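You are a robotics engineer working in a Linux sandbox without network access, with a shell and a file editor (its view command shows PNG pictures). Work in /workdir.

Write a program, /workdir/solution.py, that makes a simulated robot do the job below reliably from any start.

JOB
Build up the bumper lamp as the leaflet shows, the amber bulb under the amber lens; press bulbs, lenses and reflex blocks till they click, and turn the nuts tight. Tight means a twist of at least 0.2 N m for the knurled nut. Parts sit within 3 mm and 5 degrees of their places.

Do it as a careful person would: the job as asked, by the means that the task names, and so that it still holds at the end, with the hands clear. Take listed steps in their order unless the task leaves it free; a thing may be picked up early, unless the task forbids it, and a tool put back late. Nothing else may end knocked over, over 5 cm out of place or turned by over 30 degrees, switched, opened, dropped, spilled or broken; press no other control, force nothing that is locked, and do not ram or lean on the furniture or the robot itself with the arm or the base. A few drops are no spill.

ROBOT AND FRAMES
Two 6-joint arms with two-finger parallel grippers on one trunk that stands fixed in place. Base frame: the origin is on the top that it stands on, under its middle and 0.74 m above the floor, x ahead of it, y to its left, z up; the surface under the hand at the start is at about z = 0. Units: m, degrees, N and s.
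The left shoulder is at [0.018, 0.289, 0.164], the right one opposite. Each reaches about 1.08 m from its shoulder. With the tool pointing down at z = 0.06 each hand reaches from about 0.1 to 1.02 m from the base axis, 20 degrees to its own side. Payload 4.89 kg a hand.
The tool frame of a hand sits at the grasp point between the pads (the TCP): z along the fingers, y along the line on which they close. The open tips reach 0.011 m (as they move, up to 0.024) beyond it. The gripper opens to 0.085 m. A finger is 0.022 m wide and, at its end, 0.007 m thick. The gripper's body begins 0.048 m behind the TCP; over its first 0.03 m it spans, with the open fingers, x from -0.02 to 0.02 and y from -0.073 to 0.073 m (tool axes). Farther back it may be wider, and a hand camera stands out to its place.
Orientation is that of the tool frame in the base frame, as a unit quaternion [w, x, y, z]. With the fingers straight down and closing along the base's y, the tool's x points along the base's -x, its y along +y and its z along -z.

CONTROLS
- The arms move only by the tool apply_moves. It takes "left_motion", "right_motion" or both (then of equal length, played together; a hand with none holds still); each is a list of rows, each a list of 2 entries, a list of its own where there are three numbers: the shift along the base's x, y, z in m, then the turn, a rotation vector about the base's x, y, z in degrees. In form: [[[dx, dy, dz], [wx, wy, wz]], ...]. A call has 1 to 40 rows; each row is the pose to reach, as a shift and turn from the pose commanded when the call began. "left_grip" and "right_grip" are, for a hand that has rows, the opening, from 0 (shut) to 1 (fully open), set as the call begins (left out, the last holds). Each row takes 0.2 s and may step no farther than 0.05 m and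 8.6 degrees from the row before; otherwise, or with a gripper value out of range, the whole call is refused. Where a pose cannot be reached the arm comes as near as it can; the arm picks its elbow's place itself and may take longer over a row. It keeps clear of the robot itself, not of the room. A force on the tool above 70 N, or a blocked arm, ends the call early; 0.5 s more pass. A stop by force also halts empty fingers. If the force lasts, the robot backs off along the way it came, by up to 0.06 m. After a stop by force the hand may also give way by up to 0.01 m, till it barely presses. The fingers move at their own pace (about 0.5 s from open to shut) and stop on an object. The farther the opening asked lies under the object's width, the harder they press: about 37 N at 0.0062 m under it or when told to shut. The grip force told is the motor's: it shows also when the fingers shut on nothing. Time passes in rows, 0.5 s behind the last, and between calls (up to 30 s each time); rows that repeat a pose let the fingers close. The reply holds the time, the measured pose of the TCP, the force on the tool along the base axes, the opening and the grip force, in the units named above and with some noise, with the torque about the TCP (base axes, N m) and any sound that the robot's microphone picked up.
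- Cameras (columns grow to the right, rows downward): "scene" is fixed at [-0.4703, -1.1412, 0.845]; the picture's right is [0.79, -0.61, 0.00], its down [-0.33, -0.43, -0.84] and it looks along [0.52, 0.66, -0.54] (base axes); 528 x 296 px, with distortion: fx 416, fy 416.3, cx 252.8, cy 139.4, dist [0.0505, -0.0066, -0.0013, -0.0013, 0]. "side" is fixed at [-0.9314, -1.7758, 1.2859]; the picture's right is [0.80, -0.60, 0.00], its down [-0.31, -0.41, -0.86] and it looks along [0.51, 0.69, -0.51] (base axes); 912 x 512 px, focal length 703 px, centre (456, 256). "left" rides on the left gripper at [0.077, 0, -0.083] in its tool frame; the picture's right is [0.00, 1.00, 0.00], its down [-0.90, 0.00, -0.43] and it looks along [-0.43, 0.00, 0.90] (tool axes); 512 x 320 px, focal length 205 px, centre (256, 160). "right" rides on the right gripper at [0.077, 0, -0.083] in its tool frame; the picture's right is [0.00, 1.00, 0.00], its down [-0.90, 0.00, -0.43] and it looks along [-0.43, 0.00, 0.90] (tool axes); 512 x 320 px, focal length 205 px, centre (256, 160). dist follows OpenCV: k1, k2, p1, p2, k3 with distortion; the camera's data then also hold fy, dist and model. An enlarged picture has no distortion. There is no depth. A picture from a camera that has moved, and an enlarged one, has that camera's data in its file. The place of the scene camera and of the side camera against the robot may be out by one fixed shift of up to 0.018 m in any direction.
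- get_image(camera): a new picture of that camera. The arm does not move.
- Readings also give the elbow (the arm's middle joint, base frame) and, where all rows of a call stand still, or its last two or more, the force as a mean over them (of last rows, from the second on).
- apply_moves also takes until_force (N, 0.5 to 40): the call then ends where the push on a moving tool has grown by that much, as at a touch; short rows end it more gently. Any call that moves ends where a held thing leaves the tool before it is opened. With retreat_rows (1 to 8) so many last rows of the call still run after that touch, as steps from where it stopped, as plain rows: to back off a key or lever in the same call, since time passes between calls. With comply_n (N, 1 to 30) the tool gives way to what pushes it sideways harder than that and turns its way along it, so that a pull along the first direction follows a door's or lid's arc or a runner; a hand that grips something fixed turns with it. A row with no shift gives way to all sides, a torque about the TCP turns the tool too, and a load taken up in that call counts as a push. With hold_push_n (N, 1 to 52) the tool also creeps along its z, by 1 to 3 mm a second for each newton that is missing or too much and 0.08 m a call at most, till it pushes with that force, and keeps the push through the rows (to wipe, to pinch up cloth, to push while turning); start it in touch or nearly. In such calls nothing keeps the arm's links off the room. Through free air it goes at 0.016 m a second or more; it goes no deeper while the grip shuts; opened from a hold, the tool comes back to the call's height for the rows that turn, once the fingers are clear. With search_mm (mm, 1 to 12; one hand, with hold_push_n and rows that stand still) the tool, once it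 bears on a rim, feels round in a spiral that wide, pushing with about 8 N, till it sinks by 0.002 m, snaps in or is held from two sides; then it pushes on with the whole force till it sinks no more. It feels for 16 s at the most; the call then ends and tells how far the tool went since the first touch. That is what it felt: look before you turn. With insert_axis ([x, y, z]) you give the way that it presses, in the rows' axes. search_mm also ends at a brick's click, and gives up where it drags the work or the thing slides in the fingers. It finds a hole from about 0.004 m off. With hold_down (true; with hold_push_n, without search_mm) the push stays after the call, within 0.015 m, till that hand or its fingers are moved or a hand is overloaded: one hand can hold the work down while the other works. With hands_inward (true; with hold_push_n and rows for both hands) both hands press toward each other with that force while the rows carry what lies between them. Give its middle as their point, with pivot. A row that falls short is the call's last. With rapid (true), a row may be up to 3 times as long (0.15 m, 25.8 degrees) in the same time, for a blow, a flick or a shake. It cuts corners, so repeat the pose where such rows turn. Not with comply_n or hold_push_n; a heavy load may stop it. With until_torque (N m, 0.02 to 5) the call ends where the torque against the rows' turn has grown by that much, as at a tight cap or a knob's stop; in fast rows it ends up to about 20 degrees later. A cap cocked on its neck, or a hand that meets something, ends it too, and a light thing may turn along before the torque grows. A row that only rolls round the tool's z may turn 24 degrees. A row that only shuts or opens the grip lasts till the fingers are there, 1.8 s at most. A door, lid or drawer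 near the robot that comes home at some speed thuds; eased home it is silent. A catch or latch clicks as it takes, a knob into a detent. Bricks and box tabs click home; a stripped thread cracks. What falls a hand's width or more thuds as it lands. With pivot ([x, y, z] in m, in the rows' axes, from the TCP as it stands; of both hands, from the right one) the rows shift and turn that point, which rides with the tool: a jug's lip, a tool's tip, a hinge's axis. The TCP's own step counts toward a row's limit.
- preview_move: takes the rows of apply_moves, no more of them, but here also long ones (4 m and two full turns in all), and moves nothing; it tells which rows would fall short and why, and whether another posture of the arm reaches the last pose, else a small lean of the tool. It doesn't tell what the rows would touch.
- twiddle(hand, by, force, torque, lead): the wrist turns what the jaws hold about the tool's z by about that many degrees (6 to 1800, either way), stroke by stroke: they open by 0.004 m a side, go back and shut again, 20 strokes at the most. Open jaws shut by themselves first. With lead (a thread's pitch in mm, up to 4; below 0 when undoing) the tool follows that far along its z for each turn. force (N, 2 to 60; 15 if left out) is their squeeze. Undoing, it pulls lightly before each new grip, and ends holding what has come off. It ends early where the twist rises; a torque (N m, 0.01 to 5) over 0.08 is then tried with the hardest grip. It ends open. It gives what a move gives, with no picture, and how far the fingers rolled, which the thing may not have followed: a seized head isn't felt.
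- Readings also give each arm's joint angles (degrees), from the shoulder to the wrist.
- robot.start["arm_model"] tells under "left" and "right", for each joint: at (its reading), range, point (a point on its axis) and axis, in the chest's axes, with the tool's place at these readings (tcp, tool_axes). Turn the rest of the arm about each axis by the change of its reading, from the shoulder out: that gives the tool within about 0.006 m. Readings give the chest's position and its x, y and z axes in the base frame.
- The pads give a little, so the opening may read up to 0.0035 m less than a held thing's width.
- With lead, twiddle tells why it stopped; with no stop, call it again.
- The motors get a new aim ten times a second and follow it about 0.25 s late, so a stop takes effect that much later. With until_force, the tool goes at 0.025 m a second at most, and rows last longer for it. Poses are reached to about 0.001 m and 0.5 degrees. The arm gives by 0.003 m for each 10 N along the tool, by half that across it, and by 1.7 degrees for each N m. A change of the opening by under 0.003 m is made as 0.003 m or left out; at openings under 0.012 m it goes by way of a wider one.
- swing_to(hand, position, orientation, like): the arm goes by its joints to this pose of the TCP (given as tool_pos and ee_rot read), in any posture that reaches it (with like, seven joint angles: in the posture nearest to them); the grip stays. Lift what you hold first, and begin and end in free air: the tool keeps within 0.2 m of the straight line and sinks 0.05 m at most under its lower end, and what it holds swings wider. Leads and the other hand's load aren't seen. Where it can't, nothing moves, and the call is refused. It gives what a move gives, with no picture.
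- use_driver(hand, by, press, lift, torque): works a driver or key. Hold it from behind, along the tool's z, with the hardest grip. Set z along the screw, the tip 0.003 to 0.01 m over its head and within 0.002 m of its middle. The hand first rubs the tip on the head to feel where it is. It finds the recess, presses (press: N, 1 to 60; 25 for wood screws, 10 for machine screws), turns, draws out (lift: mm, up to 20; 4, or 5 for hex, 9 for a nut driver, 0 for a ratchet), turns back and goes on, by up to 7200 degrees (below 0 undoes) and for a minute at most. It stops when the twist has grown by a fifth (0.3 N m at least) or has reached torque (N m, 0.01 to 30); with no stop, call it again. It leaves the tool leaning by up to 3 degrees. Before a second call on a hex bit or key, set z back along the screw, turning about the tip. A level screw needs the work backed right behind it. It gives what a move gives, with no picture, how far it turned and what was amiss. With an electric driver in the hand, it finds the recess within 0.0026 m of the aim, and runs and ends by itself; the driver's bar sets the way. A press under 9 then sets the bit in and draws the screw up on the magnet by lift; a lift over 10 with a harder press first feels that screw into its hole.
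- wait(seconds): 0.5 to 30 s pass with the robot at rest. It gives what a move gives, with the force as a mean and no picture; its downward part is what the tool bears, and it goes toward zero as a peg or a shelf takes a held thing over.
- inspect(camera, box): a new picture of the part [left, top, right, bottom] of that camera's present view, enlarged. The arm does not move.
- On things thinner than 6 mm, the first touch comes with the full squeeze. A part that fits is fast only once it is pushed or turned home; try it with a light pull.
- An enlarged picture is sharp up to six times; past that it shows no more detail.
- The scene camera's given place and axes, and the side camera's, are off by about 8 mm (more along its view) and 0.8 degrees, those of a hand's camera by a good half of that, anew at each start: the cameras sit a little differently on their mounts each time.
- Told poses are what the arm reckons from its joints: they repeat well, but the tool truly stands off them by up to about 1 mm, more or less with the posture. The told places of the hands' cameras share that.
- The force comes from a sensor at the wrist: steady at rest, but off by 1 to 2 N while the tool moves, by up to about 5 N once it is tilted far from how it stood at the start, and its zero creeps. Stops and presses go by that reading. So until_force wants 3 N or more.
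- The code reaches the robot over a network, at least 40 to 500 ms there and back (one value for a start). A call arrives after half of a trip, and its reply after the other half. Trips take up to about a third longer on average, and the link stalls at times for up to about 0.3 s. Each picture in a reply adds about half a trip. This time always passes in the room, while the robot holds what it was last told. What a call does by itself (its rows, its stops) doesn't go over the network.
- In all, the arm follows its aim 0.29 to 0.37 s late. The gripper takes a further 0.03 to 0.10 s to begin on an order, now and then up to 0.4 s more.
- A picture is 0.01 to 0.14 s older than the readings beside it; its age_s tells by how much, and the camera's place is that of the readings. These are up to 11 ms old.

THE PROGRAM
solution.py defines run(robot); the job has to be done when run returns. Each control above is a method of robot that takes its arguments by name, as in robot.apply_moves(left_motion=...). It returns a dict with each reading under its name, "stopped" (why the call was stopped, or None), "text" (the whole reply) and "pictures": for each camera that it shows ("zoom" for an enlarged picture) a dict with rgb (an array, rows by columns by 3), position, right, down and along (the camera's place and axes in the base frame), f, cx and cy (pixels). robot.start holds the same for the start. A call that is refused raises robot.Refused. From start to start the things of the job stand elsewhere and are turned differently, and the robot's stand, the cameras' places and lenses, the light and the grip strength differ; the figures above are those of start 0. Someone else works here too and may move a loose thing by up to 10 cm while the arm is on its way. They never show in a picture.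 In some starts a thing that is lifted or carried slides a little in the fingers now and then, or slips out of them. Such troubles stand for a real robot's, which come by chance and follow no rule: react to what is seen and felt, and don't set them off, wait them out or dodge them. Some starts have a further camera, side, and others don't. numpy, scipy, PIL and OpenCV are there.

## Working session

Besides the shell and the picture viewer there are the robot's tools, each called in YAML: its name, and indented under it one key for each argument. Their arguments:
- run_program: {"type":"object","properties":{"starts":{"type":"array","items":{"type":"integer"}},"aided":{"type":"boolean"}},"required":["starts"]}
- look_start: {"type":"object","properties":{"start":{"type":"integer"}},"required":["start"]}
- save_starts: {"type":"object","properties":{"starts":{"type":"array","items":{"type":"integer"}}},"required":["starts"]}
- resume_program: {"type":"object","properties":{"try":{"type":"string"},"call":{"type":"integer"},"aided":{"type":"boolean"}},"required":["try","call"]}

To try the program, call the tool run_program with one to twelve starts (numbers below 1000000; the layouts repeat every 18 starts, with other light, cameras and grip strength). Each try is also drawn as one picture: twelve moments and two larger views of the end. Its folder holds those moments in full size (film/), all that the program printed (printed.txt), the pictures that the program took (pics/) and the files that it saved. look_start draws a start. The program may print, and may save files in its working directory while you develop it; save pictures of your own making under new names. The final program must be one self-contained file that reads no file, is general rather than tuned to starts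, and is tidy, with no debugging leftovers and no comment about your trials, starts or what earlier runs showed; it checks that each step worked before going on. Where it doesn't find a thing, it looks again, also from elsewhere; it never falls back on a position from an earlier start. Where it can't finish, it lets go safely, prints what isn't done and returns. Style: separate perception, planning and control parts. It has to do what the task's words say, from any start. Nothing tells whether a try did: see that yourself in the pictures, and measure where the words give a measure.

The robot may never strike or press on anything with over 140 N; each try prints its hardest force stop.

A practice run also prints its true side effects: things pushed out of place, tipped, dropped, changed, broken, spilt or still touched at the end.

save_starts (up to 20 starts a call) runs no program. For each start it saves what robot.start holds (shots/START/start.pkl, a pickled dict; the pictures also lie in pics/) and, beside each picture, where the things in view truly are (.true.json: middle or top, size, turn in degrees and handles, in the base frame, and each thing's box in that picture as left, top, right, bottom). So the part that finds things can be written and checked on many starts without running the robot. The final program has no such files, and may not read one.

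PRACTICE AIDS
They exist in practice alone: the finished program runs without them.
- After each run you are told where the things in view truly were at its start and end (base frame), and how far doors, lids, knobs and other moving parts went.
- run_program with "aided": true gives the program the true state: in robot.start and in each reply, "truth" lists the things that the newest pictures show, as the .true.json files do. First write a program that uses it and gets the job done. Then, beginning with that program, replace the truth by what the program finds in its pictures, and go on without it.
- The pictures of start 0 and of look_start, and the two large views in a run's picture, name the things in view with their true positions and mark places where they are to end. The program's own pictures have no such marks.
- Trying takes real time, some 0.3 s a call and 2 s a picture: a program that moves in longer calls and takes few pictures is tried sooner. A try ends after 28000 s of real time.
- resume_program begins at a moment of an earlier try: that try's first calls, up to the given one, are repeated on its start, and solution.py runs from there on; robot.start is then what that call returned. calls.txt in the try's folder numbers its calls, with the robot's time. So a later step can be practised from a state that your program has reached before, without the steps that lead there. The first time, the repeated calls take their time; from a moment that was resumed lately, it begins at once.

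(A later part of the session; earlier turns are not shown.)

View /workdir/runs/057_start809/film.png

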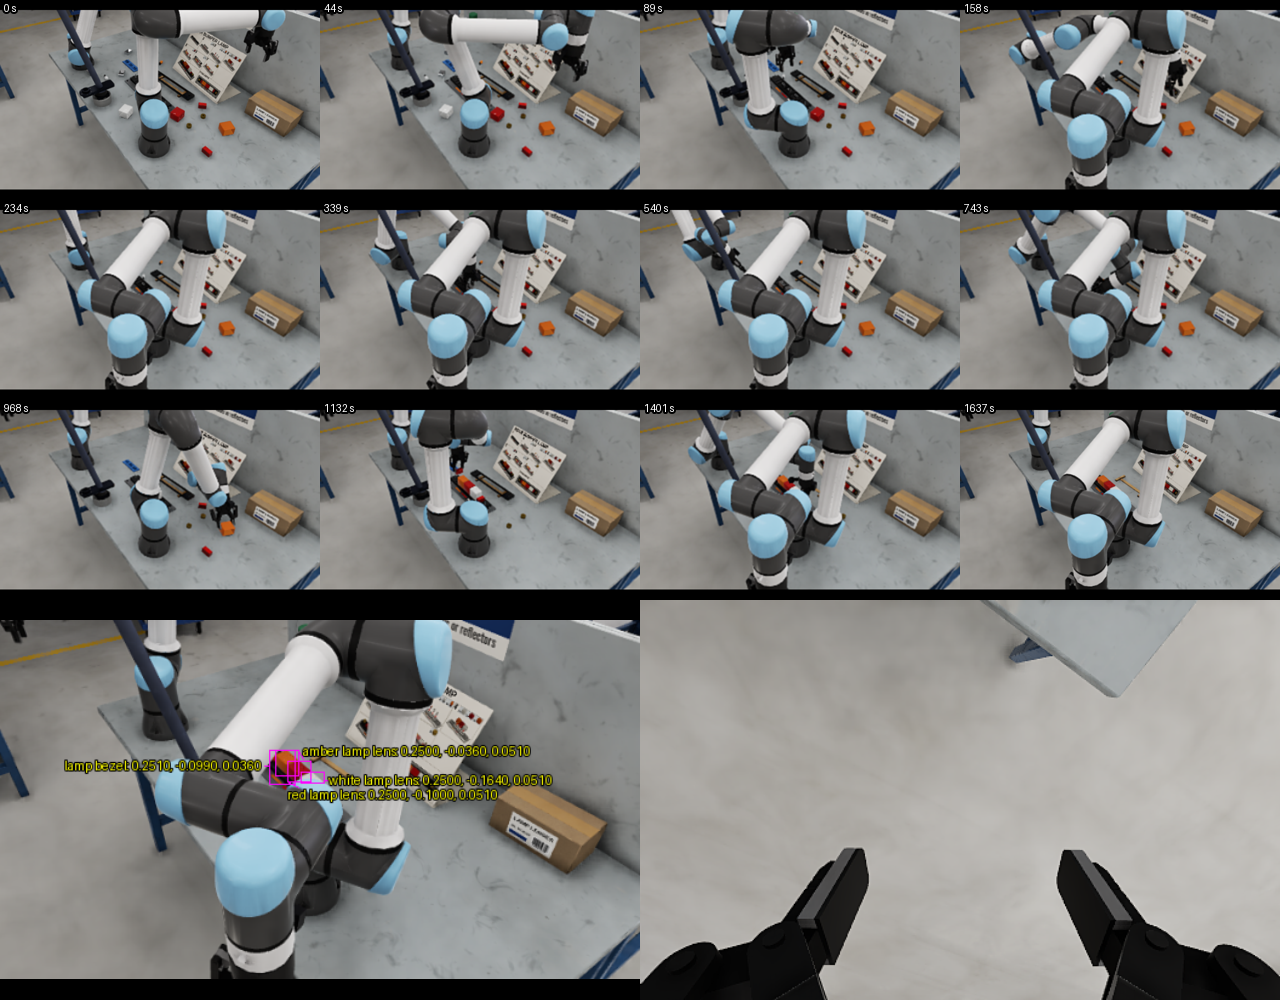

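```bash
cd /workdir && ls runs/057_start801 && grep -n -i "force\|stop" runs/057_start801/calls.txt | head -10; head -c 1500 runs/057_start801/calls.txt
```

```text
calls.txt
film
film.png
pics
printed.txt
solution.py
1 1.0 s apply_moves
2 2.2 s apply_moves
3 7.1 s apply_moves
4 9.1 s apply_moves
5 9.2 s get_image
6 11.1 s apply_moves
7 11.2 s get_image
8 14.2 s apply_moves
9 14.3 s get_image
10 16.2 s apply_moves
11 16.4 s get_image
12 19.4 s apply_moves
13 19.6 s get_image
14 22.9 s apply_moves
15 30.1 s apply_moves
16 30.2 s get_image
17 32.1 s apply_moves
18 32.2 s get_image
19 35.4 s apply_moves
20 35.5 s get_image
21 37.4 s apply_moves
22 37.5 s get_image
23 40.4 s apply_moves
24 40.5 s get_image
25 52.6 s apply_moves
26 52.8 s inspect
27 54.7 s apply_moves
28 54.8 s inspect
29 57.3 s apply_moves
30 57.5 s inspect
31 61.4 s apply_moves
32 61.7 s inspect
33 63.8 s apply_moves
34 63.9 s inspect
35 67.6 s apply_moves
36 67.8 s inspect
37 76.3 s apply_moves
38 85.6 s apply_moves
39 87.0 s apply_moves
40 87.2 s inspect
41 89.1 s apply_moves
42 89.2 s inspect
43 91.7 s apply_moves
44 91.8 s inspect
45 95.5 s apply_moves
46 95.7 s inspect
47 100.4 s apply_moves
48 100.5 s inspect
49 105.5 s apply_moves
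50 107.1 s apply_moves
51 107.2 s inspect
52 130.4 s apply_moves
53 134.2 s apply_moves
54 139.9 s apply_moves
55 140.1 s inspect
56 141.0 s inspect
57 144.9 s inspect
58 148.5 s apply_moves
59 148.6 s inspect
60 150.4 s inspect
61 161.3 s apply_moves
62 161.4 s inspect
63 162.8 s inspect
64 165.1 s inspect
65 171.7 s apply_moves
66 171.9 s inspect
67 177.9 s apply_moves
68 178.1 s inspect
69 181.1 s inspect
70 187.1 s apply_moves
71 187.2 s inspect
72 188.6 s inspect
73 193.2 s apply_moves
7
```

```bash
cd /workdir && ls runs/057_start809/pics | tail -12; cat tmp/mont.py; tail -30 runs/057_start809/calls.txt | tr '\n' ';'
```

```text
549_zoom.json
549_zoom.png
550_zoom.json
550_zoom.png
551_zoom.json
551_zoom.png
552_zoom.json
552_zoom.png
553_zoom.json
553_zoom.png
554_zoom.json
554_zoom.png
import sys,cv2,numpy as np,os
def mont(files,cols=3,out='/workdir/tmp/a.png',scale=1.0,label=True):
    ims=[]
    for f in files:
        im=cv2.imread(f) if isinstance(f,str) else f
        if scale!=1: im=cv2.resize(im,None,fx=scale,fy=scale,interpolation=cv2.INTER_CUBIC if scale>1 else cv2.INTER_AREA)
        if label and isinstance(f,str): cv2.putText(im,os.path.basename(f)[:-4],(3,14),0,0.5,(0,255,255),1)
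        ims.append(im)
    H=max(i.shape[0] for i in ims);W=max(i.shape[1] for i in ims)
    rows=(len(ims)+cols-1)//cols
    o=np.zeros((rows*H,cols*W,3),np.uint8)
    for k,i in enumerate(ims): o[k//cols*H:k//cols*H+i.shape[0],k%cols*W:k%cols*W+i.shape[1]]=i
    cv2.imwrite(out,o)
if __name__=='__main__':
    mont(sys.argv[4:],int(sys.argv[2]),sys.argv[1],float(sys.argv[3]))
469 1410.9 s apply_moves;470 1416.3 s apply_moves;471 1421.9 s apply_moves;472 1422.4 s inspect;473 1424.1 s apply_moves;474 1426.9 s apply_moves;475 1428.5 s apply_moves;476 1430.0 s apply_moves;477 1434.6 s apply_moves;478 1435.1 s inspect;479 1437.1 s apply_moves;480 1438.5 s apply_moves;481 1441.2 s apply_moves;482 1444.1 s apply_moves;483 1507.0 s twiddle;484 1508.3 s apply_moves;485 1571.4 s twiddle;486 1572.8 s apply_moves;487 1618.2 s twiddle;488 1619.9 s apply_moves;489 1623.1 s apply_moves;490 1623.6 s inspect;491 1624.3 s inspect;492 1625.1 s inspect;493 1625.8 s inspect;494 1626.6 s inspect;495 1627.4 s inspect;496 1628.2 s inspect;497 1629.0 s inspect;498 1636.9 s apply_moves;
```

```bash
cd /workdir && cat src/90_job.py
```

```text
# ======================================================================================
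# The job
# ======================================================================================

def seats_in_order(bay_colours):
    """The leaflet's steps: reflectors, bulbs, lenses, reflex blocks, bezel, nuts."""
    bays = list(zip(BAYS, bay_colours))
    return ([Seat(REFLECTOR, x) for x in BAYS]
            + [Seat(AMBER_BULB if colour == "amber" else CLEAR_BULB, x) for x, colour in bays]
            + [Seat(LENSES[colour], x) for x, colour in bays]
            + [Seat(BLOCK, x) for x in END_BAYS] + [Seat(BEZEL, 0)] + [Seat(NUT, x) for x in STUDS])


class Job:
    def __init__(self, rig):
        self.rig, self.world, self.scout = rig, rig.world, Scout(rig)
        self.worker = Worker(rig, self.scout)

    def begin(self):
        for arm in self.rig.arms:
            arm.rise(max(0.0, 0.35 - arm.tool[2, 3]))
        self.scout.explore()

    def fill(self, seat):
        """Fits a part into the seat, mending what goes wrong on the way."""
        trouble, self.world.grips_tried = None, []
        for arm in self.rig.arms:
            arm.barred.clear()
        for _ in range(12):
            if sum(len(arm.bumps) for arm in self.rig.arms) > 2:
                raise Trouble("the arms keep meeting things that were not seen")
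            try:
                if self.worker.held:
                    self.worker.check_hold()
                if isinstance(trouble, Lost):
                    self.scout.find_again(trouble.thing, seat)
                if not self.world.loose(seat.kind):
                    self.scout.search_bench(seat.kind)
                    self.scout.search_changes(seat.kind, seat.place(self.world.housing.pose))
                if not self.world.loose(seat.kind):
                    break
                return self.worker.fasten(self.worker.bring(seat, isinstance(trouble, Stuck)), seat)
            except Trouble as latest:
                print(f"While fitting the {seat.kind.name}: {latest}.")
                note("TROUBLE", latest)
                trouble = latest
        found = self.world.loose(seat.kind)
        raise Trouble(f"the {seat.kind.name} could not be {'fitted' if found else 'found'}")

    def finish(self):
        """Empties the hands and takes them away from the work."""
        steps = [self.worker.put_away] if self.worker.held else []
        arms = sorted(self.rig.arms, key=lambda arm: arm is not self.rig.working)
        for step in steps + [functools.partial(self.rig.stand_aside, arm) for arm in arms]:
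            try:
                step()
            except Trouble as trouble:
                print(f"While clearing the hands: {trouble}.")


def run(robot):
    job, seats = Job(Rig(robot, World())), None
    try:
        job.begin()
        seats = seats_in_order(job.world.bay_colours)
        while seats:
            job.fill(seats[0])
            seats.pop(0)
            job.worker.press_loosened()
        job.scout.look_over()
        print("The lamp is built up.")
    except Exception as trouble:  # whatever it is, the hands are still to be emptied and cleared
        left = "everything" if seats is None else ", ".join(seat.kind.name for seat in seats)
        print(f"Stopped: {trouble}. Not fitted: {left or 'nothing'}.")
    job.finish()
```

```bash
cd /workdir && python3 tmp/mont.py tmp/a.png 4 0.6 $(ls runs/057_start809/pics/*_zoom.png | tail -8)
```

```text
(no output)
```

View /workdir/tmp/a.png

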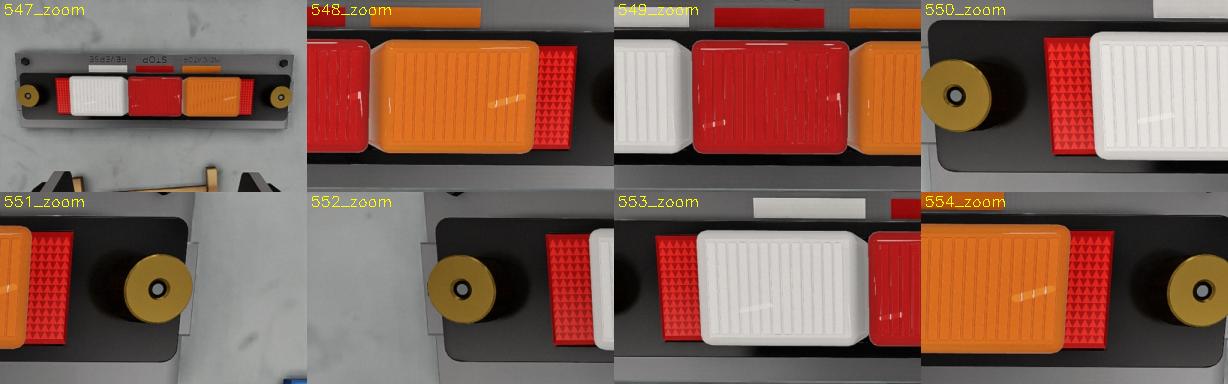

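```bash
cd /workdir && cp solution.py tmp/solution_057.py && md5sum solution.py runs/057_start801/solution.py
```

```text
33ceed362bc887b607da7f95812bf23a  solution.py
33ceed362bc887b607da7f95812bf23a  runs/057_start801/solution.py
```

run_program:
  starts: [813,814,815,816,817,818,819,820,821,822,823,824]

```text
start 813: the program ran to its end; ended at 1425 s after 494 calls; force stops 0; side effects: none; picture: runs/058_start813/film.png
truly, at the start (base frame, m): chrome reflector middle [0.435, 0.647, 0.01], turned 13.0 degrees; chrome reflector middle [0.254, 0.727, 0.01], turned -81.0 degrees; chrome reflector middle [0.396, 0.502, 0.01], turned 20.0 degrees; lamp bezel middle [0.37, 0.25, 0.018], turned -90.0 degrees; amber bulb middle [0.319, 0.461, 0.01], turned 167.0 degrees; clear bulb middle [0.22, 0.529, 0.01], turned -76.0 degrees; clear bulb middle [0.332, 0.694, 0.01], turned -131.0 degrees; amber lamp lens middle [0.337, -0.154, 0.022], turned 156.0 degrees; red lamp lens middle [0.238, -0.048, 0.022], turned 72.0 degrees; white lamp lens middle [0.021, -0.193, 0.022], turned -81.0 degrees; red reflex block middle [0.265, -0.254, 0.013], turned 46.0 degrees; red reflex block middle [0.328, -0.03, 0.013], turned -86.0 degrees; knurled nut middle [0.44, 0.031, 0.008], turned -35.0 degrees; knurled nut middle [0.25, 0.027, 0.008], turned -6.0 degrees; leaflet middle [0.592, 0.18, 0.133], turned -96.0 degrees; bezel rest middle [0.37, 0.25, 0.006], turned -90.0 degrees
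truly, at the end (base frame, m): chrome reflector middle [0.25, 0.315, 0.034], turned -90.0 degrees; lamp bezel middle [0.25, 0.251, 0.036], turned 90.0 degrees; amber bulb middle [0.25, 0.314, 0.049], turned -91.0 degrees; clear bulb middle [0.25, 0.25, 0.049], turned -89.0 degrees; clear bulb middle [0.25, 0.186, 0.049], turned -90.0 degrees; amber lamp lens middle [0.25, 0.314, 0.051], turned -90.0 degrees; red lamp lens middle [0.25, 0.25, 0.051], turned -90.0 degrees; white lamp lens middle [0.25, 0.186, 0.051], turned -90.0 degrees; red reflex block middle [0.25, 0.359, 0.037], turned 90.0 degrees; red reflex block middle [0.25, 0.141, 0.037], turned 89.0 degrees; knurled nut middle [0.25, 0.4, 0.049], turned 101.0 degrees; knurled nut middle [0.25, 0.1, 0.05], turned 147.0 degrees
While fitting the clear bulb: the clear bulb is not where it was.
The lamp is built up.

start 814: the program ran to its end; ended at 1668 s after 548 calls; force stops 0; side effects: none; picture: runs/058_start814/film.png
truly, at the start (base frame, m): chrome reflector middle [0.335, 0.662, 0.01], turned -67.0 degrees; chrome reflector middle [0.237, 0.58, 0.01], turned -91.0 degrees; chrome reflector middle [0.19, 0.468, 0.01], turned -87.0 degrees; lamp bezel middle [0.362, 0.199, 0.017], turned 100.0 degrees; amber bulb middle [0.384, 0.525, 0.01], turned -68.0 degrees; clear bulb middle [0.103, 0.534, 0.01], turned -162.0 degrees; clear bulb middle [0.431, 0.427, 0.01], turned 50.0 degrees; amber lamp lens middle [0.296, -0.316, 0.022], turned 129.0 degrees; red lamp lens middle [0.297, -0.204, 0.022], turned 121.0 degrees; white lamp lens middle [0.056, -0.161, 0.022], turned 115.0 degrees; red reflex block middle [0.395, -0.334, 0.013], turned 75.0 degrees; red reflex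 block middle [0.117, -0.064, 0.013], turned 175.0 degrees; knurled nut middle [0.261, -0.081, 0.008], turned 61.0 degrees; knurled nut middle [0.556, -0.093, 0.008], turned -79.0 degrees; bezel rest middle [0.379, 0.166, 0.006], turned -95.0 degrees; leaflet middle [0.592, 0.225, 0.133], turned -89.0 degrees
truly, at the end (base frame, m): chrome reflector middle [0.25, 0.086, 0.034], turned -90.0 degrees; chrome reflector middle [0.25, 0.15, 0.034], turned -90.0 degrees; chrome reflector middle [0.25, 0.214, 0.034], turned -90.0 degrees; lamp bezel middle [0.25, 0.149, 0.036], turned -90.0 degrees; amber bulb middle [0.25, 0.214, 0.049], turned -91.0 degrees; clear bulb middle [0.25, 0.086, 0.049], turned -90.0 degrees; clear bulb middle [0.25, 0.15, 0.049], turned -89.0 degrees; amber lamp lens middle [0.25, 0.214, 0.051], turned -90.0 degrees; red lamp lens middle [0.25, 0.15, 0.051], turned 90.0 degrees; white lamp lens middle [0.25, 0.086, 0.051], turned 90.0 degrees; red reflex block middle [0.25, 0.259, 0.037], turned -90.0 degrees; red reflex block middle [0.25, 0.041, 0.037], turned 90.0 degrees; knurled nut middle [0.25, 0.0, 0.049], turned -40.0 degrees; knurled nut middle [0.25, 0.3, 0.049], turned 1.0 degrees
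The lamp is built up.

start 815: the program ran to its end; ended at 1412 s after 465 calls; force stops 0; side effects: none; picture: runs/058_start815/film.png
truly, at the start (base frame, m): chrome reflector middle [0.099, -0.044, 0.01], turned -68.0 degrees; chrome reflector middle [0.435, 0.284, 0.01], turned 27.0 degrees; chrome reflector middle [0.387, 0.148, 0.01], turned -85.0 degrees; lamp bezel middle [0.384, -0.127, 0.017], turned 103.0 degrees; amber bulb middle [0.408, 0.357, 0.01], turned -99.0 degrees; clear bulb middle [0.125, 0.222, 0.01], turned 129.0 degrees; clear bulb middle [0.231, 0.283, 0.01], turned 150.0 degrees; amber lamp lens middle [0.227, -0.411, 0.022], turned 38.0 degrees; red lamp lens middle [0.39, -0.458, 0.022], turned -174.0 degrees; white lamp lens middle [0.292, -0.599, 0.022], turned 81.0 degrees; red reflex block middle [0.2, -0.561, 0.013], turned -38.0 degrees; red reflex block middle [0.345, -0.332, 0.013], turned 98.0 degrees; knurled nut middle [0.127, -0.154, 0.008], turned 175.0 degrees; knurled nut middle [0.261, -0.516, 0.008], turned -171.0 degrees; bezel rest middle [0.364, -0.1, 0.006], turned -90.0 degrees; leaflet middle [0.614, -0.022, 0.133], turned -89.0 degrees
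truly, at the end (base frame, m): chrome reflector middle [0.25, -0.036, 0.034], turned -91.0 degrees; chrome reflector middle [0.25, -0.1, 0.034], turned -90.0 degrees; chrome reflector middle [0.25, -0.164, 0.034], turned 90.0 degrees; lamp bezel middle [0.25, -0.1, 0.036], turned -90.0 degrees; amber bulb middle [0.25, -0.036, 0.049], turned 90.0 degrees; clear bulb middle [0.25, -0.1, 0.049], turned 90.0 degrees; amber lamp lens middle [0.25, -0.036, 0.051], turned 90.0 degrees; red lamp lens middle [0.25, -0.1, 0.051], turned -90.0 degrees; white lamp lens middle [0.25, -0.164, 0.051], turned 90.0 degrees; red reflex block middle [0.25, 0.009, 0.037], turned 90.0 degrees; red reflex block middle [0.25, -0.209, 0.037], turned 90.0 degrees; knurled nut middle [0.25, -0.25, 0.05], turned 51.0 degrees; knurled nut middle [0.25, 0.05, 0.049], turned 116.0 degrees
The lamp is built up.

start 816: the program ran to its end; ended at 1478 s after 602 calls; force stops 0; side effects: none; picture: runs/058_start816/film.png
truly, at the start (base frame, m): chrome reflector middle [0.154, 0.624, 0.01], turned 19.0 degrees; chrome reflector middle [0.152, 0.524, 0.01], turned 163.0 degrees; chrome reflector middle [0.274, 0.641, 0.01], turned -60.0 degrees; lamp bezel middle [0.373, 0.102, 0.018], turned -80.0 degrees; amber bulb middle [0.209, 0.367, 0.01], turned 80.0 degrees; clear bulb middle [0.37, 0.325, 0.01], turned -134.0 degrees; clear bulb middle [0.435, 0.314, 0.01], turned 127.0 degrees; amber lamp lens middle [0.318, -0.338, 0.022], turned 68.0 degrees; red lamp lens middle [0.051, -0.126, 0.022], turned -114.0 degrees; white lamp lens middle [0.371, -0.124, 0.022], turned 177.0 degrees; red reflex block middle [0.107, 0.011, 0.013], turned 103.0 degrees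; red reflex block middle [0.145, -0.135, 0.013], turned 155.0 degrees; knurled nut middle [0.469, -0.226, 0.008], turned 81.0 degrees; knurled nut middle [0.283, -0.217, 0.008], turned 19.0 degrees; spray can middle [0.665, 0.71, 0.1], turned -96.0 degrees; leaflet middle [0.591, 0.047, 0.133], turned -91.0 degrees
truly, at the end (base frame, m): chrome reflector middle [0.251, 0.151, 0.034], turned 90.0 degrees; chrome reflector middle [0.25, 0.214, 0.034], turned 90.0 degrees; chrome reflector middle [0.25, 0.086, 0.034], turned -90.0 degrees; lamp bezel middle [0.373, 0.102, 0.018], turned -80.0 degrees; amber bulb middle [0.25, 0.214, 0.049], turned 89.0 degrees; clear bulb middle [0.25, 0.086, 0.049], turned -91.0 degrees; clear bulb middle [0.25, 0.15, 0.049], turned -88.0 degrees; amber lamp lens middle [0.318, -0.338, 0.022], turned 68.0 degrees; red lamp lens middle [0.393, -0.162, 0.032], turned 5.0 degrees; white lamp lens middle [0.25, 0.086, 0.051], turned 90.0 degrees; red reflex block middle [0.107, 0.011, 0.013], turned 103.0 degrees; red reflex block middle [0.145, -0.135, 0.013], turned 155.0 degrees; knurled nut middle [0.469, -0.226, 0.008], turned 81.0 degrees; knurled nut middle [0.283, -0.217, 0.008], turned 19.0 degrees
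While fitting the red lens: the right hand lost what it held.
While fitting the red lens: the red lens slipped out of the fingers.
Stopped: the red lens could not be found. Not fitted: red lens, amber lens, reflex block, reflex block, bezel, nut, nut.

start 817: the program ran to its end; ended at 1393 s after 486 calls; force stops 0; side effects: none; picture: runs/058_start817/film.png
truly, at the start (base frame, m): chrome reflector middle [0.32, 0.318, 0.01], turned -122.0 degrees; chrome reflector middle [0.042, 0.234, 0.01], turned -33.0 degrees; chrome reflector middle [0.139, 0.239, 0.01], turned 89.0 degrees; lamp bezel middle [0.417, -0.09, 0.015], turned 92.0 degrees; amber bulb middle [0.328, 0.114, 0.01], turned 34.0 degrees; clear bulb middle [0.242, 0.208, 0.01], turned -111.0 degrees; clear bulb middle [0.383, 0.23, 0.012], turned 139.0 degrees; amber lamp lens middle [0.231, -0.498, 0.022], turned 9.0 degrees; red lamp lens middle [0.372, -0.313, 0.022], turned 97.0 degrees; white lamp lens middle [0.021, -0.267, 0.022], turned 8.0 degrees; red reflex block middle [0.263, -0.317, 0.013], turned -108.0 degrees; red reflex block middle [0.317, -0.585, 0.013], turned -170.0 degrees; knurled nut middle [0.444, -0.491, 0.008], turned -43.0 degrees; knurled nut middle [0.264, -0.39, 0.008], turned -52.0 degrees; leaflet middle [0.575, -0.047, 0.133], turned -93.0 degrees; parts box middle [0.645, -0.57, 0.05], turned -86.0 degrees
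truly, at the end (base frame, m): chrome reflector middle [0.25, 0.014, 0.034], turned 90.0 degrees; chrome reflector middle [0.25, -0.05, 0.034], turned 90.0 degrees; chrome reflector middle [0.25, -0.114, 0.034], turned -90.0 degrees; lamp bezel middle [0.25, -0.049, 0.036], turned -90.0 degrees; amber bulb middle [0.25, 0.014, 0.049], turned -90.0 degrees; clear bulb middle [0.25, -0.114, 0.049], turned -91.0 degrees; clear bulb middle [0.25, -0.05, 0.049], turned 91.0 degrees; amber lamp lens middle [0.25, 0.014, 0.051], turned 90.0 degrees; red lamp lens middle [0.25, -0.05, 0.051], turned 90.0 degrees; white lamp lens middle [0.25, -0.114, 0.051], turned -90.0 degrees; red reflex block middle [0.25, -0.159, 0.037], turned 91.0 degrees; red reflex block middle [0.25, 0.059, 0.037], turned 90.0 degrees; knurled nut middle [0.25, 0.1, 0.049], turned 88.0 degrees; knurled nut middle [0.25, -0.2, 0.049], turned -140.0 degrees
While fitting the nut: the left hand lost what it held.
While fitting the nut: the nut slipped out of the fingers.
The lamp is built up.

start 818: the program ran to its end; ended at 1480 s after 554 calls; force stops 0; side effects: none; picture: runs/058_start818/film.png
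truly, at the start (base frame, m): chrome reflector middle [0.081, 0.181, 0.01], turned -131.0 degrees; chrome reflector middle [0.436, 0.284, 0.01], turned -176.0 degrees; chrome reflector middle [0.327, 0.155, 0.01], turned 70.0 degrees; lamp bezel middle [0.31, -0.072, 0.018], turned -91.0 degrees; amber bulb middle [0.108, 0.292, 0.01], turned 91.0 degrees; clear bulb middle [0.094, -0.02, 0.01], turned -2.0 degrees; clear bulb middle [0.163, 0.344, 0.01], turned -140.0 degrees; amber lamp lens middle [0.285, -0.406, 0.022], turned -69.0 degrees; red lamp lens middle [0.242, -0.546, 0.022], turned 13.0 degrees; white lamp lens middle [0.323, -0.296, 0.022], turned 167.0 degrees; red reflex block middle [0.186, -0.42, 0.013], turned 114.0 degrees; knurled nut middle [0.021, -0.273, 0.008], turned 71.0 degrees; knurled nut middle [0.11, -0.57, 0.008], turned -156.0 degrees; leaflet middle [0.486, -0.053, 0.133], turned -88.0 degrees; bezel rest middle [0.31, -0.072, 0.006], turned -91.0 degrees; parts box middle [0.595, -0.62, 0.05], turned -86.0 degrees
truly, at the end (base frame, m): chrome reflector middle [0.2, -0.1, 0.034], turned -90.0 degrees; chrome reflector middle [0.2, -0.036, 0.034], turned -90.0 degrees; chrome reflector middle [0.2, -0.164, 0.034], turned 90.0 degrees; lamp bezel middle [0.2, -0.099, 0.036], turned -90.0 degrees; amber bulb middle [0.2, -0.036, 0.049], turned -89.0 degrees; clear bulb middle [0.2, -0.1, 0.049], turned -90.0 degrees; clear bulb middle [0.2, -0.164, 0.049], turned 88.0 degrees; amber lamp lens middle [0.2, -0.036, 0.051], turned 90.0 degrees; red lamp lens middle [0.2, -0.1, 0.051], turned 90.0 degrees; white lamp lens middle [0.2, -0.164, 0.051], turned 90.0 degrees; red reflex block middle [0.2, 0.009, 0.037], turned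 -91.0 degrees; red reflex block middle [0.2, -0.209, 0.037], turned 91.0 degrees; knurled nut middle [0.2, -0.25, 0.05], turned 97.0 degrees; knurled nut middle [0.2, 0.05, 0.05], turned 136.0 degrees
While fitting the reflector: the reflector is not where it was.
While fitting the reflex block: something lies where the part was to be set down.
The lamp is built up.

start 819: the program ran to its end; ended at 1482 s after 495 calls; force stops 0; side effects: none; picture: runs/058_start819/film.png
truly, at the start (base frame, m): chrome reflector middle [0.162, 0.023, 0.01], turned 171.0 degrees; chrome reflector middle [0.074, -0.124, 0.01], turned 104.0 degrees; chrome reflector middle [0.455, 0.182, 0.01], turned 127.0 degrees; lamp bezel middle [0.354, -0.248, 0.018], turned -89.0 degrees; amber bulb middle [0.252, 0.003, 0.01], turned -32.0 degrees; clear bulb middle [0.384, 0.234, 0.01], turned -162.0 degrees; clear bulb middle [0.437, -0.156, 0.01], turned -32.0 degrees; amber lamp lens middle [0.075, -0.629, 0.022], turned 104.0 degrees; red lamp lens middle [0.502, -0.701, 0.022], turned -31.0 degrees; white lamp lens middle [0.277, -0.534, 0.022], turned -30.0 degrees; red reflex block middle [0.159, -0.573, 0.013], turned -81.0 degrees; red reflex block middle [0.474, -0.496, 0.013], turned 172.0 degrees; knurled nut middle [0.486, -0.563, 0.008], turned -132.0 degrees; knurled nut middle [0.284, -0.614, 0.008], turned -168.0 degrees; leaflet middle [0.593, -0.244, 0.133], turned -92.0 degrees; spray can middle [0.665, 0.31, 0.1], turned -96.0 degrees
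truly, at the end (base frame, m): chrome reflector middle [0.25, -0.25, 0.034], turned 90.0 degrees; chrome reflector middle [0.25, -0.313, 0.034], turned 90.0 degrees; lamp bezel middle [0.251, -0.249, 0.036], turned 90.0 degrees; clear bulb middle [0.25, -0.25, 0.049], turned 89.0 degrees; clear bulb middle [0.25, -0.314, 0.049], turned 89.0 degrees; amber lamp lens middle [0.25, -0.186, 0.051], turned 90.0 degrees; red lamp lens middle [0.25, -0.25, 0.051], turned 90.0 degrees; white lamp lens middle [0.25, -0.314, 0.051], turned -90.0 degrees; red reflex block middle [0.25, -0.141, 0.037], turned -90.0 degrees; red reflex block middle [0.25, -0.359, 0.037], turned 90.0 degrees; knurled nut middle [0.25, -0.1, 0.049], turned 40.0 degrees; knurled nut middle [0.25, -0.4, 0.05], turned 69.0 degrees
The lamp is built up.

start 820: the program ran to its end; ended at 1712 s after 536 calls; force stops 0; side effects: none; picture: runs/058_start820/film.png
truly, at the start (base frame, m): chrome reflector middle [0.173, 0.36, 0.01], turned 83.0 degrees; chrome reflector middle [0.418, 0.077, 0.01], turned -37.0 degrees; chrome reflector middle [0.205, 0.104, 0.01], turned 152.0 degrees; lamp bezel middle [0.428, -0.166, 0.012], turned -94.0 degrees; amber bulb middle [0.061, 0.163, 0.01], turned 178.0 degrees; clear bulb middle [0.142, 0.011, 0.01], turned 48.0 degrees; clear bulb middle [0.398, 0.224, 0.01], turned 142.0 degrees; amber lamp lens middle [0.28, -0.418, 0.022], turned -107.0 degrees; red lamp lens middle [0.104, -0.217, 0.022], turned 110.0 degrees; white lamp lens middle [0.4, -0.528, 0.022], turned 34.0 degrees; red reflex block middle [0.154, -0.534, 0.013], turned -90.0 degrees; red reflex block middle [0.288, -0.545, 0.013], turned 0.0 degrees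; knurled nut middle [0.516, -0.469, 0.008], turned 31.0 degrees; knurled nut middle [0.223, -0.603, 0.008], turned -97.0 degrees; leaflet middle [0.604, -0.055, 0.133], turned -91.0 degrees; parts box middle [0.645, -0.67, 0.05], turned -86.0 degrees
truly, at the end (base frame, m): chrome reflector middle [0.25, -0.086, 0.034], turned 90.0 degrees; chrome reflector middle [0.25, -0.15, 0.034], turned 90.0 degrees; chrome reflector middle [0.25, -0.215, 0.034], turned 90.0 degrees; lamp bezel middle [0.25, -0.15, 0.036], turned -90.0 degrees; amber bulb middle [0.25, -0.086, 0.049], turned 90.0 degrees; clear bulb middle [0.25, -0.214, 0.049], turned 90.0 degrees; clear bulb middle [0.25, -0.15, 0.049], turned 90.0 degrees; amber lamp lens middle [0.25, -0.086, 0.051], turned -90.0 degrees; red lamp lens middle [0.25, -0.15, 0.051], turned 90.0 degrees; white lamp lens middle [0.25, -0.214, 0.051], turned 90.0 degrees; red reflex block middle [0.25, -0.041, 0.037], turned 91.0 degrees; red reflex block middle [0.25, -0.259, 0.037], turned -90.0 degrees; knurled nut middle [0.25, -0.3, 0.05], turned -95.0 degrees; knurled nut middle [0.25, 0.0, 0.049], turned -174.0 degrees
While fitting the clear bulb: the clear bulb is not where it was.
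The lamp is built up.

start 821: the program ran to its end; ended at 1600 s after 505 calls; force stops 0; side effects: none; picture: runs/058_start821/film.png
truly, at the start (base frame, m): chrome reflector middle [0.356, 0.137, 0.01], turned -55.0 degrees; chrome reflector middle [0.196, 0.266, 0.01], turned 69.0 degrees; chrome reflector middle [0.194, 0.151, 0.01], turned -113.0 degrees; lamp bezel middle [0.336, -0.113, 0.018], turned -88.0 degrees; amber bulb middle [0.12, 0.18, 0.01], turned -141.0 degrees; clear bulb middle [0.406, 0.341, 0.01], turned -58.0 degrees; clear bulb middle [0.447, 0.249, 0.01], turned -149.0 degrees; amber lamp lens middle [0.105, -0.545, 0.022], turned -164.0 degrees; red lamp lens middle [0.342, -0.436, 0.022], turned -114.0 degrees; white lamp lens middle [0.334, -0.612, 0.022], turned -2.0 degrees; red reflex block middle [0.228, -0.446, 0.013], turned 96.0 degrees; red reflex block middle [0.062, -0.236, 0.013], turned 135.0 degrees; knurled nut middle [0.431, -0.428, 0.008], turned 24.0 degrees; knurled nut middle [0.075, -0.608, 0.008], turned -11.0 degrees; leaflet middle [0.541, -0.14, 0.133], turned -96.0 degrees; bezel rest middle [0.336, -0.113, 0.006], turned -88.0 degrees
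truly, at the end (base frame, m): chrome reflector middle [0.2, -0.1, 0.034], turned -90.0 degrees; chrome reflector middle [0.2, -0.036, 0.034], turned 90.0 degrees; chrome reflector middle [0.2, -0.164, 0.034], turned 90.0 degrees; lamp bezel middle [0.2, -0.1, 0.036], turned -90.0 degrees; amber bulb middle [0.2, -0.036, 0.049], turned 90.0 degrees; clear bulb middle [0.2, -0.1, 0.049], turned 90.0 degrees; clear bulb middle [0.2, -0.164, 0.049], turned 89.0 degrees; amber lamp lens middle [0.2, -0.036, 0.051], turned 90.0 degrees; red lamp lens middle [0.2, -0.1, 0.051], turned -90.0 degrees; white lamp lens middle [0.2, -0.164, 0.051], turned -90.0 degrees; red reflex block middle [0.2, 0.009, 0.037], turned 90.0 degrees; red reflex block middle [0.2, -0.209, 0.037], turned -91.0 degrees; knurled nut middle [0.2, -0.25, 0.05], turned 169.0 degrees; knurled nut middle [0.2, 0.05, 0.049], turned -85.0 degrees
The lamp is built up.

start 822: the program ran to its end; ended at 1512 s after 490 calls; force stops 0; side effects: none; picture: runs/058_start822/film.png
truly, at the start (base frame, m): chrome reflector middle [0.401, 0.346, 0.01], turned 134.0 degrees; chrome reflector middle [0.393, 0.495, 0.01], turned 121.0 degrees; chrome reflector middle [0.229, 0.512, 0.01], turned 92.0 degrees; lamp bezel middle [0.34, -0.012, 0.015], turned 93.0 degrees; amber bulb middle [0.399, 0.221, 0.01], turned -13.0 degrees; clear bulb middle [0.185, 0.351, 0.01], turned -157.0 degrees; clear bulb middle [0.339, 0.233, 0.01], turned -178.0 degrees; amber lamp lens middle [0.425, -0.126, 0.022], turned -94.0 degrees; red lamp lens middle [0.113, 0.089, 0.022], turned 85.0 degrees; white lamp lens middle [0.129, -0.157, 0.022], turned 29.0 degrees; red reflex block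 middle [0.442, 0.076, 0.013], turned -25.0 degrees; red reflex block middle [0.077, -0.254, 0.013], turned -85.0 degrees; knurled nut middle [0.432, -0.281, 0.008], turned 173.0 degrees; knurled nut middle [0.36, -0.299, 0.008], turned 160.0 degrees; leaflet middle [0.587, 0.025, 0.133], turned -89.0 degrees; spray can middle [0.665, 0.61, 0.1], turned -96.0 degrees
truly, at the end (base frame, m): chrome reflector middle [0.25, -0.014, 0.034], turned 90.0 degrees; chrome reflector middle [0.25, 0.05, 0.034], turned -90.0 degrees; chrome reflector middle [0.25, 0.114, 0.034], turned -90.0 degrees; lamp bezel middle [0.25, 0.049, 0.036], turned 90.0 degrees; amber bulb middle [0.25, 0.114, 0.049], turned 90.0 degrees; clear bulb middle [0.25, 0.05, 0.049], turned -90.0 degrees; clear bulb middle [0.25, -0.014, 0.049], turned 91.0 degrees; amber lamp lens middle [0.25, 0.114, 0.051], turned -90.0 degrees; red lamp lens middle [0.25, 0.05, 0.051], turned 90.0 degrees; white lamp lens middle [0.25, -0.014, 0.051], turned 90.0 degrees; red reflex block middle [0.25, -0.059, 0.037], turned 90.0 degrees; red reflex block middle [0.25, 0.159, 0.037], turned -90.0 degrees; knurled nut middle [0.25, 0.2, 0.049], turned 76.0 degrees; knurled nut middle [0.25, -0.1, 0.05], turned -141.0 degrees
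While fitting the nut: the right hand lost what it held.
While fitting the nut: the nut slipped out of the fingers.
The lamp is built up.

start 823: the program ran to its end; ended at 1346 s after 476 calls; force stops 0; side effects: none; picture: runs/058_start823/film.png
truly, at the start (base frame, m): chrome reflector middle [0.404, 0.259, 0.01], turned 7.0 degrees; chrome reflector middle [0.116, 0.3, 0.01], turned 79.0 degrees; chrome reflector middle [0.128, -0.049, 0.01], turned 8.0 degrees; lamp bezel middle [0.394, -0.044, 0.015], turned -86.0 degrees; amber bulb middle [0.38, 0.378, 0.01], turned -4.0 degrees; clear bulb middle [0.164, 0.181, 0.01], turned -20.0 degrees; clear bulb middle [0.118, 0.029, 0.01], turned -41.0 degrees; amber lamp lens middle [0.352, -0.486, 0.022], turned 96.0 degrees; red lamp lens middle [0.21, -0.504, 0.022], turned -41.0 degrees; white lamp lens middle [0.283, -0.36, 0.022], turned 127.0 degrees; red reflex block middle [0.093, -0.132, 0.013], turned -51.0 degrees; red reflex block middle [0.34, -0.27, 0.013], turned -115.0 degrees; knurled nut middle [0.33, -0.636, 0.008], turned 50.0 degrees; knurled nut middle [0.462, -0.516, 0.008], turned -26.0 degrees; leaflet middle [0.59, -0.071, 0.133], turned -89.0 degrees; bezel rest middle [0.37, -0.1, 0.006], turned -90.0 degrees
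truly, at the end (base frame, m): chrome reflector middle [0.25, -0.1, 0.034], turned -90.0 degrees; chrome reflector middle [0.25, -0.036, 0.034], turned 90.0 degrees; chrome reflector middle [0.25, -0.164, 0.034], turned -90.0 degrees; lamp bezel middle [0.25, -0.1, 0.036], turned -90.0 degrees; amber bulb middle [0.25, -0.036, 0.049], turned 90.0 degrees; clear bulb middle [0.25, -0.164, 0.049], turned 90.0 degrees; clear bulb middle [0.25, -0.1, 0.049], turned 89.0 degrees; amber lamp lens middle [0.25, -0.036, 0.051], turned 90.0 degrees; red lamp lens middle [0.25, -0.1, 0.051], turned 90.0 degrees; white lamp lens middle [0.25, -0.164, 0.051], turned 90.0 degrees; red reflex block middle [0.25, -0.209, 0.037], turned -90.0 degrees; red reflex block middle [0.25, 0.009, 0.037], turned -90.0 degrees; knurled nut middle [0.25, 0.05, 0.049], turned -23.0 degrees; knurled nut middle [0.25, -0.25, 0.05], turned -91.0 degrees
The lamp is built up.

start 824: the program ran to its end; ended at 1467 s after 526 calls; force stops 0; side effects: none; picture: runs/058_start824/film.png
truly, at the start (base frame, m): chrome reflector middle [0.22, 0.29, 0.01], turned -57.0 degrees; chrome reflector middle [0.251, 0.411, 0.01], turned 56.0 degrees; chrome reflector middle [0.387, 0.335, 0.01], turned 151.0 degrees; lamp bezel middle [0.323, -0.108, 0.017], turned 94.0 degrees; amber bulb middle [0.346, 0.248, 0.01], turned 114.0 degrees; clear bulb middle [0.113, 0.147, 0.01], turned 168.0 degrees; clear bulb middle [0.399, 0.129, 0.01], turned -114.0 degrees; amber lamp lens middle [0.162, -0.534, 0.022], turned 150.0 degrees; red lamp lens middle [0.31, -0.332, 0.022], turned -60.0 degrees; white lamp lens middle [0.293, -0.497, 0.022], turned -92.0 degrees; red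 reflex block middle [0.226, -0.344, 0.013], turned -63.0 degrees; red reflex block middle [0.033, -0.299, 0.013], turned -111.0 degrees; knurled nut middle [0.291, -0.407, 0.008], turned -52.0 degrees; knurled nut middle [0.43, -0.47, 0.008], turned -45.0 degrees; leaflet middle [0.548, -0.076, 0.133], turned -88.0 degrees; bezel rest middle [0.37, -0.05, 0.006], turned -90.0 degrees
truly, at the end (base frame, m): chrome reflector middle [0.25, -0.115, 0.034], turned 90.0 degrees; chrome reflector middle [0.25, 0.014, 0.034], turned 90.0 degrees; lamp bezel middle [0.25, -0.05, 0.036], turned 90.0 degrees; clear bulb middle [0.25, -0.114, 0.049], turned 89.0 degrees; amber lamp lens middle [0.25, 0.014, 0.051], turned 90.0 degrees; red lamp lens middle [0.25, -0.05, 0.051], turned -90.0 degrees; white lamp lens middle [0.25, -0.114, 0.051], turned 90.0 degrees; red reflex block middle [0.25, -0.159, 0.037], turned 90.0 degrees; red reflex block middle [0.25, 0.059, 0.037], turned 91.0 degrees; knurled nut middle [0.25, -0.2, 0.05], turned 68.0 degrees; knurled nut middle [0.25, 0.1, 0.049], turned -84.0 degrees
While fitting the reflector: the reflector was not gripped as planned.
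The lamp is built up.
```

```bash
cd /workdir && ls runs | tail -3 && awk '$1>=325' runs/058_start816/calls.txt | tr '\n' ';' | sed 's/apply_moves/M/g; s/inspect/I/g; s/get_image/G/g; s/ s / /g' | head -c 6000; ls runs/058_start816/pics | wc -l
```

```text
058_start822
058_start823
058_start824
325 675.7 M;326 680.4 M;327 681.5 M;328 686.5 M;329 686.5 I;330 692.1 M;331 692.2 I;332 697.9 M;333 697.9 I;334 698.9 M;335 700.9 M;336 702.0 M;337 703.0 M;338 709.1 M;339 709.1 I;340 710.6 M;341 712.6 M;342 714.5 M;343 715.5 M;344 716.6 M;345 724.8 M;346 728.6 M;347 728.7 I;348 729.7 M;349 732.0 M;350 733.0 M;351 734.3 M;352 735.3 M;353 736.4 M;354 739.7 M;355 739.8 G;356 740.0 I;357 742.2 M;358 742.3 G;359 744.0 M;360 744.0 G;361 751.2 M;362 758.2 M;363 758.3 G;364 761.6 M;365 761.7 I;366 767.1 M;367 767.2 I;368 772.9 M;369 775.1 M;370 775.2 I;371 805.3 I;372 810.0 M;373 810.0 I;374 814.9 M;375 815.2 I;376 848.9 M;377 848.9 G;378 851.7 M;379 851.7 G;380 853.6 M;381 853.6 G;382 856.5 M;383 856.6 G;384 859.7 M;385 864.5 M;386 864.5 G;387 866.3 M;388 866.3 G;389 869.0 M;390 869.1 G;391 875.5 M;392 875.6 G;393 877.3 M;394 877.3 G;395 880.1 M;396 880.1 G;397 881.9 M;398 881.9 G;399 884.6 M;400 884.7 G;401 887.8 M;402 894.8 M;403 894.9 G;404 896.6 M;405 896.6 G;406 899.4 M;407 899.5 G;408 901.2 M;409 901.2 G;410 904.0 M;411 904.0 G;412 908.0 M;413 914.8 M;414 914.9 I;415 919.4 M;416 919.5 I;417 925.5 M;418 928.0 M;419 928.0 I;420 961.1 M;421 961.2 I;422 967.0 M;423 967.0 I;424 967.3 I;425 967.7 I;426 969.8 M;427 969.9 I;428 972.9 M;429 972.9 I;430 975.5 M;431 975.6 I;432 977.7 M;433 977.8 G;434 980.7 M;435 980.8 G;436 983.7 M;437 983.8 G;438 987.5 M;439 987.6 G;440 990.5 M;441 998.0 M;442 999.8 M;443 999.9 G;444 1002.8 M;445 1002.9 G;446 1005.6 M;447 1005.7 G;448 1009.5 M;449 1009.5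 G;450 1013.8 M;451 1020.6 M;452 1020.6 I;453 1025.2 M;454 1025.3 I;455 1031.2 M;456 1033.7 M;457 1033.7 I;458 1067.4 M;459 1067.5 I;460 1067.8 I;461 1068.2 I;462 1071.8 M;463 1071.8 I;464 1077.1 M;465 1077.2 I;466 1079.5 M;467 1079.6 I;468 1082.2 M;469 1082.2 I;470 1086.0 M;471 1086.0 I;472 1089.9 M;473 1089.9 I;474 1099.8 M;475 1101.1 M;476 1105.6 M;477 1105.7 I;478 1110.8 M;479 1115.1 M;480 1115.2 G;481 1116.9 M;482 1117.0 G;483 1119.7 M;484 1119.8 G;485 1121.5 M;486 1121.5 G;487 1124.3 M;488 1124.3 G;489 1127.5 M;490 1134.5 M;491 1134.5 G;492 1136.3 M;493 1136.3 G;494 1139.1 M;495 1139.2 G;496 1140.9 M;497 1140.9 G;498 1143.7 M;499 1143.7 G;500 1149.3 M;501 1149.4 I;502 1153.8 M;503 1153.9 I;504 1159.7 M;505 1162.2 M;506 1162.2 I;507 1195.3 M;508 1195.4 I;509 1202.3 M;510 1202.4 I;511 1202.8 I;512 1203.0 I;513 1205.2 M;514 1205.3 I;515 1207.7 M;516 1207.8 I;517 1209.1 M;518 1209.1 I;519 1211.5 M;520 1211.5 I;521 1214.2 M;522 1214.3 G;523 1217.2 M;524 1217.3 G;525 1220.0 M;526 1220.1 G;527 1223.9 M;528 1223.9 G;529 1226.7 M;530 1234.1 M;531 1235.9 M;532 1236.0 G;533 1239.0 M;534 1239.0 G;535 1241.7 M;536 1241.8 G;537 1245.5 M;538 1245.6 G;539 1249.7 M;540 1256.5 M;541 1256.6 I;542 1261.2 M;543 1261.3 I;544 1267.3 M;545 1269.7 M;546 1269.8 I;547 1303.5 M;548 1303.5 I;549 1303.9 I;550 1307.3 M;551 1307.4 I;552 1309.4 M;553 1309.4 I;554 1314.3 M;555 1314.4 I;556 1316.8 M;557 1316.8 I;558 1317.2 I;559 1327.7 M;560 1329.4 M;561 1333.9 M;562 1334.0 I;563 1339.3 M;564 1343.3 M;565 1343.4 I;566 1344.9 M;567 1344.9 I;568 1347.2 M;569 1347.3 G;570 1349.0 M;571 1349.1 G;572 1356.2 M;573 1363.1 M;574 1363.2 G;575 1364.3 I;576 1370.1 M;577 1370.2 I;578 1375.1 M;579 1375.2 I;580 1407.8 M;581 1407.9 I;582 1411.5 M;583 1411.6 I;584 1416.5 M;585 1418.8 M;586 1418.8 I;587 1452.7 M;588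 1452.7 G;589 1455.9 M;590 1455.9 G;591 1457.7 M;592 1457.7 G;593 1460.5 M;594 1460.5 G;595 1463.7 M;596 1468.4 M;597 1468.5 G;598 1470.2 M;599 1470.3 G;600 1473.2 M;601 1473.2 G;602 1478.1 M;406
```

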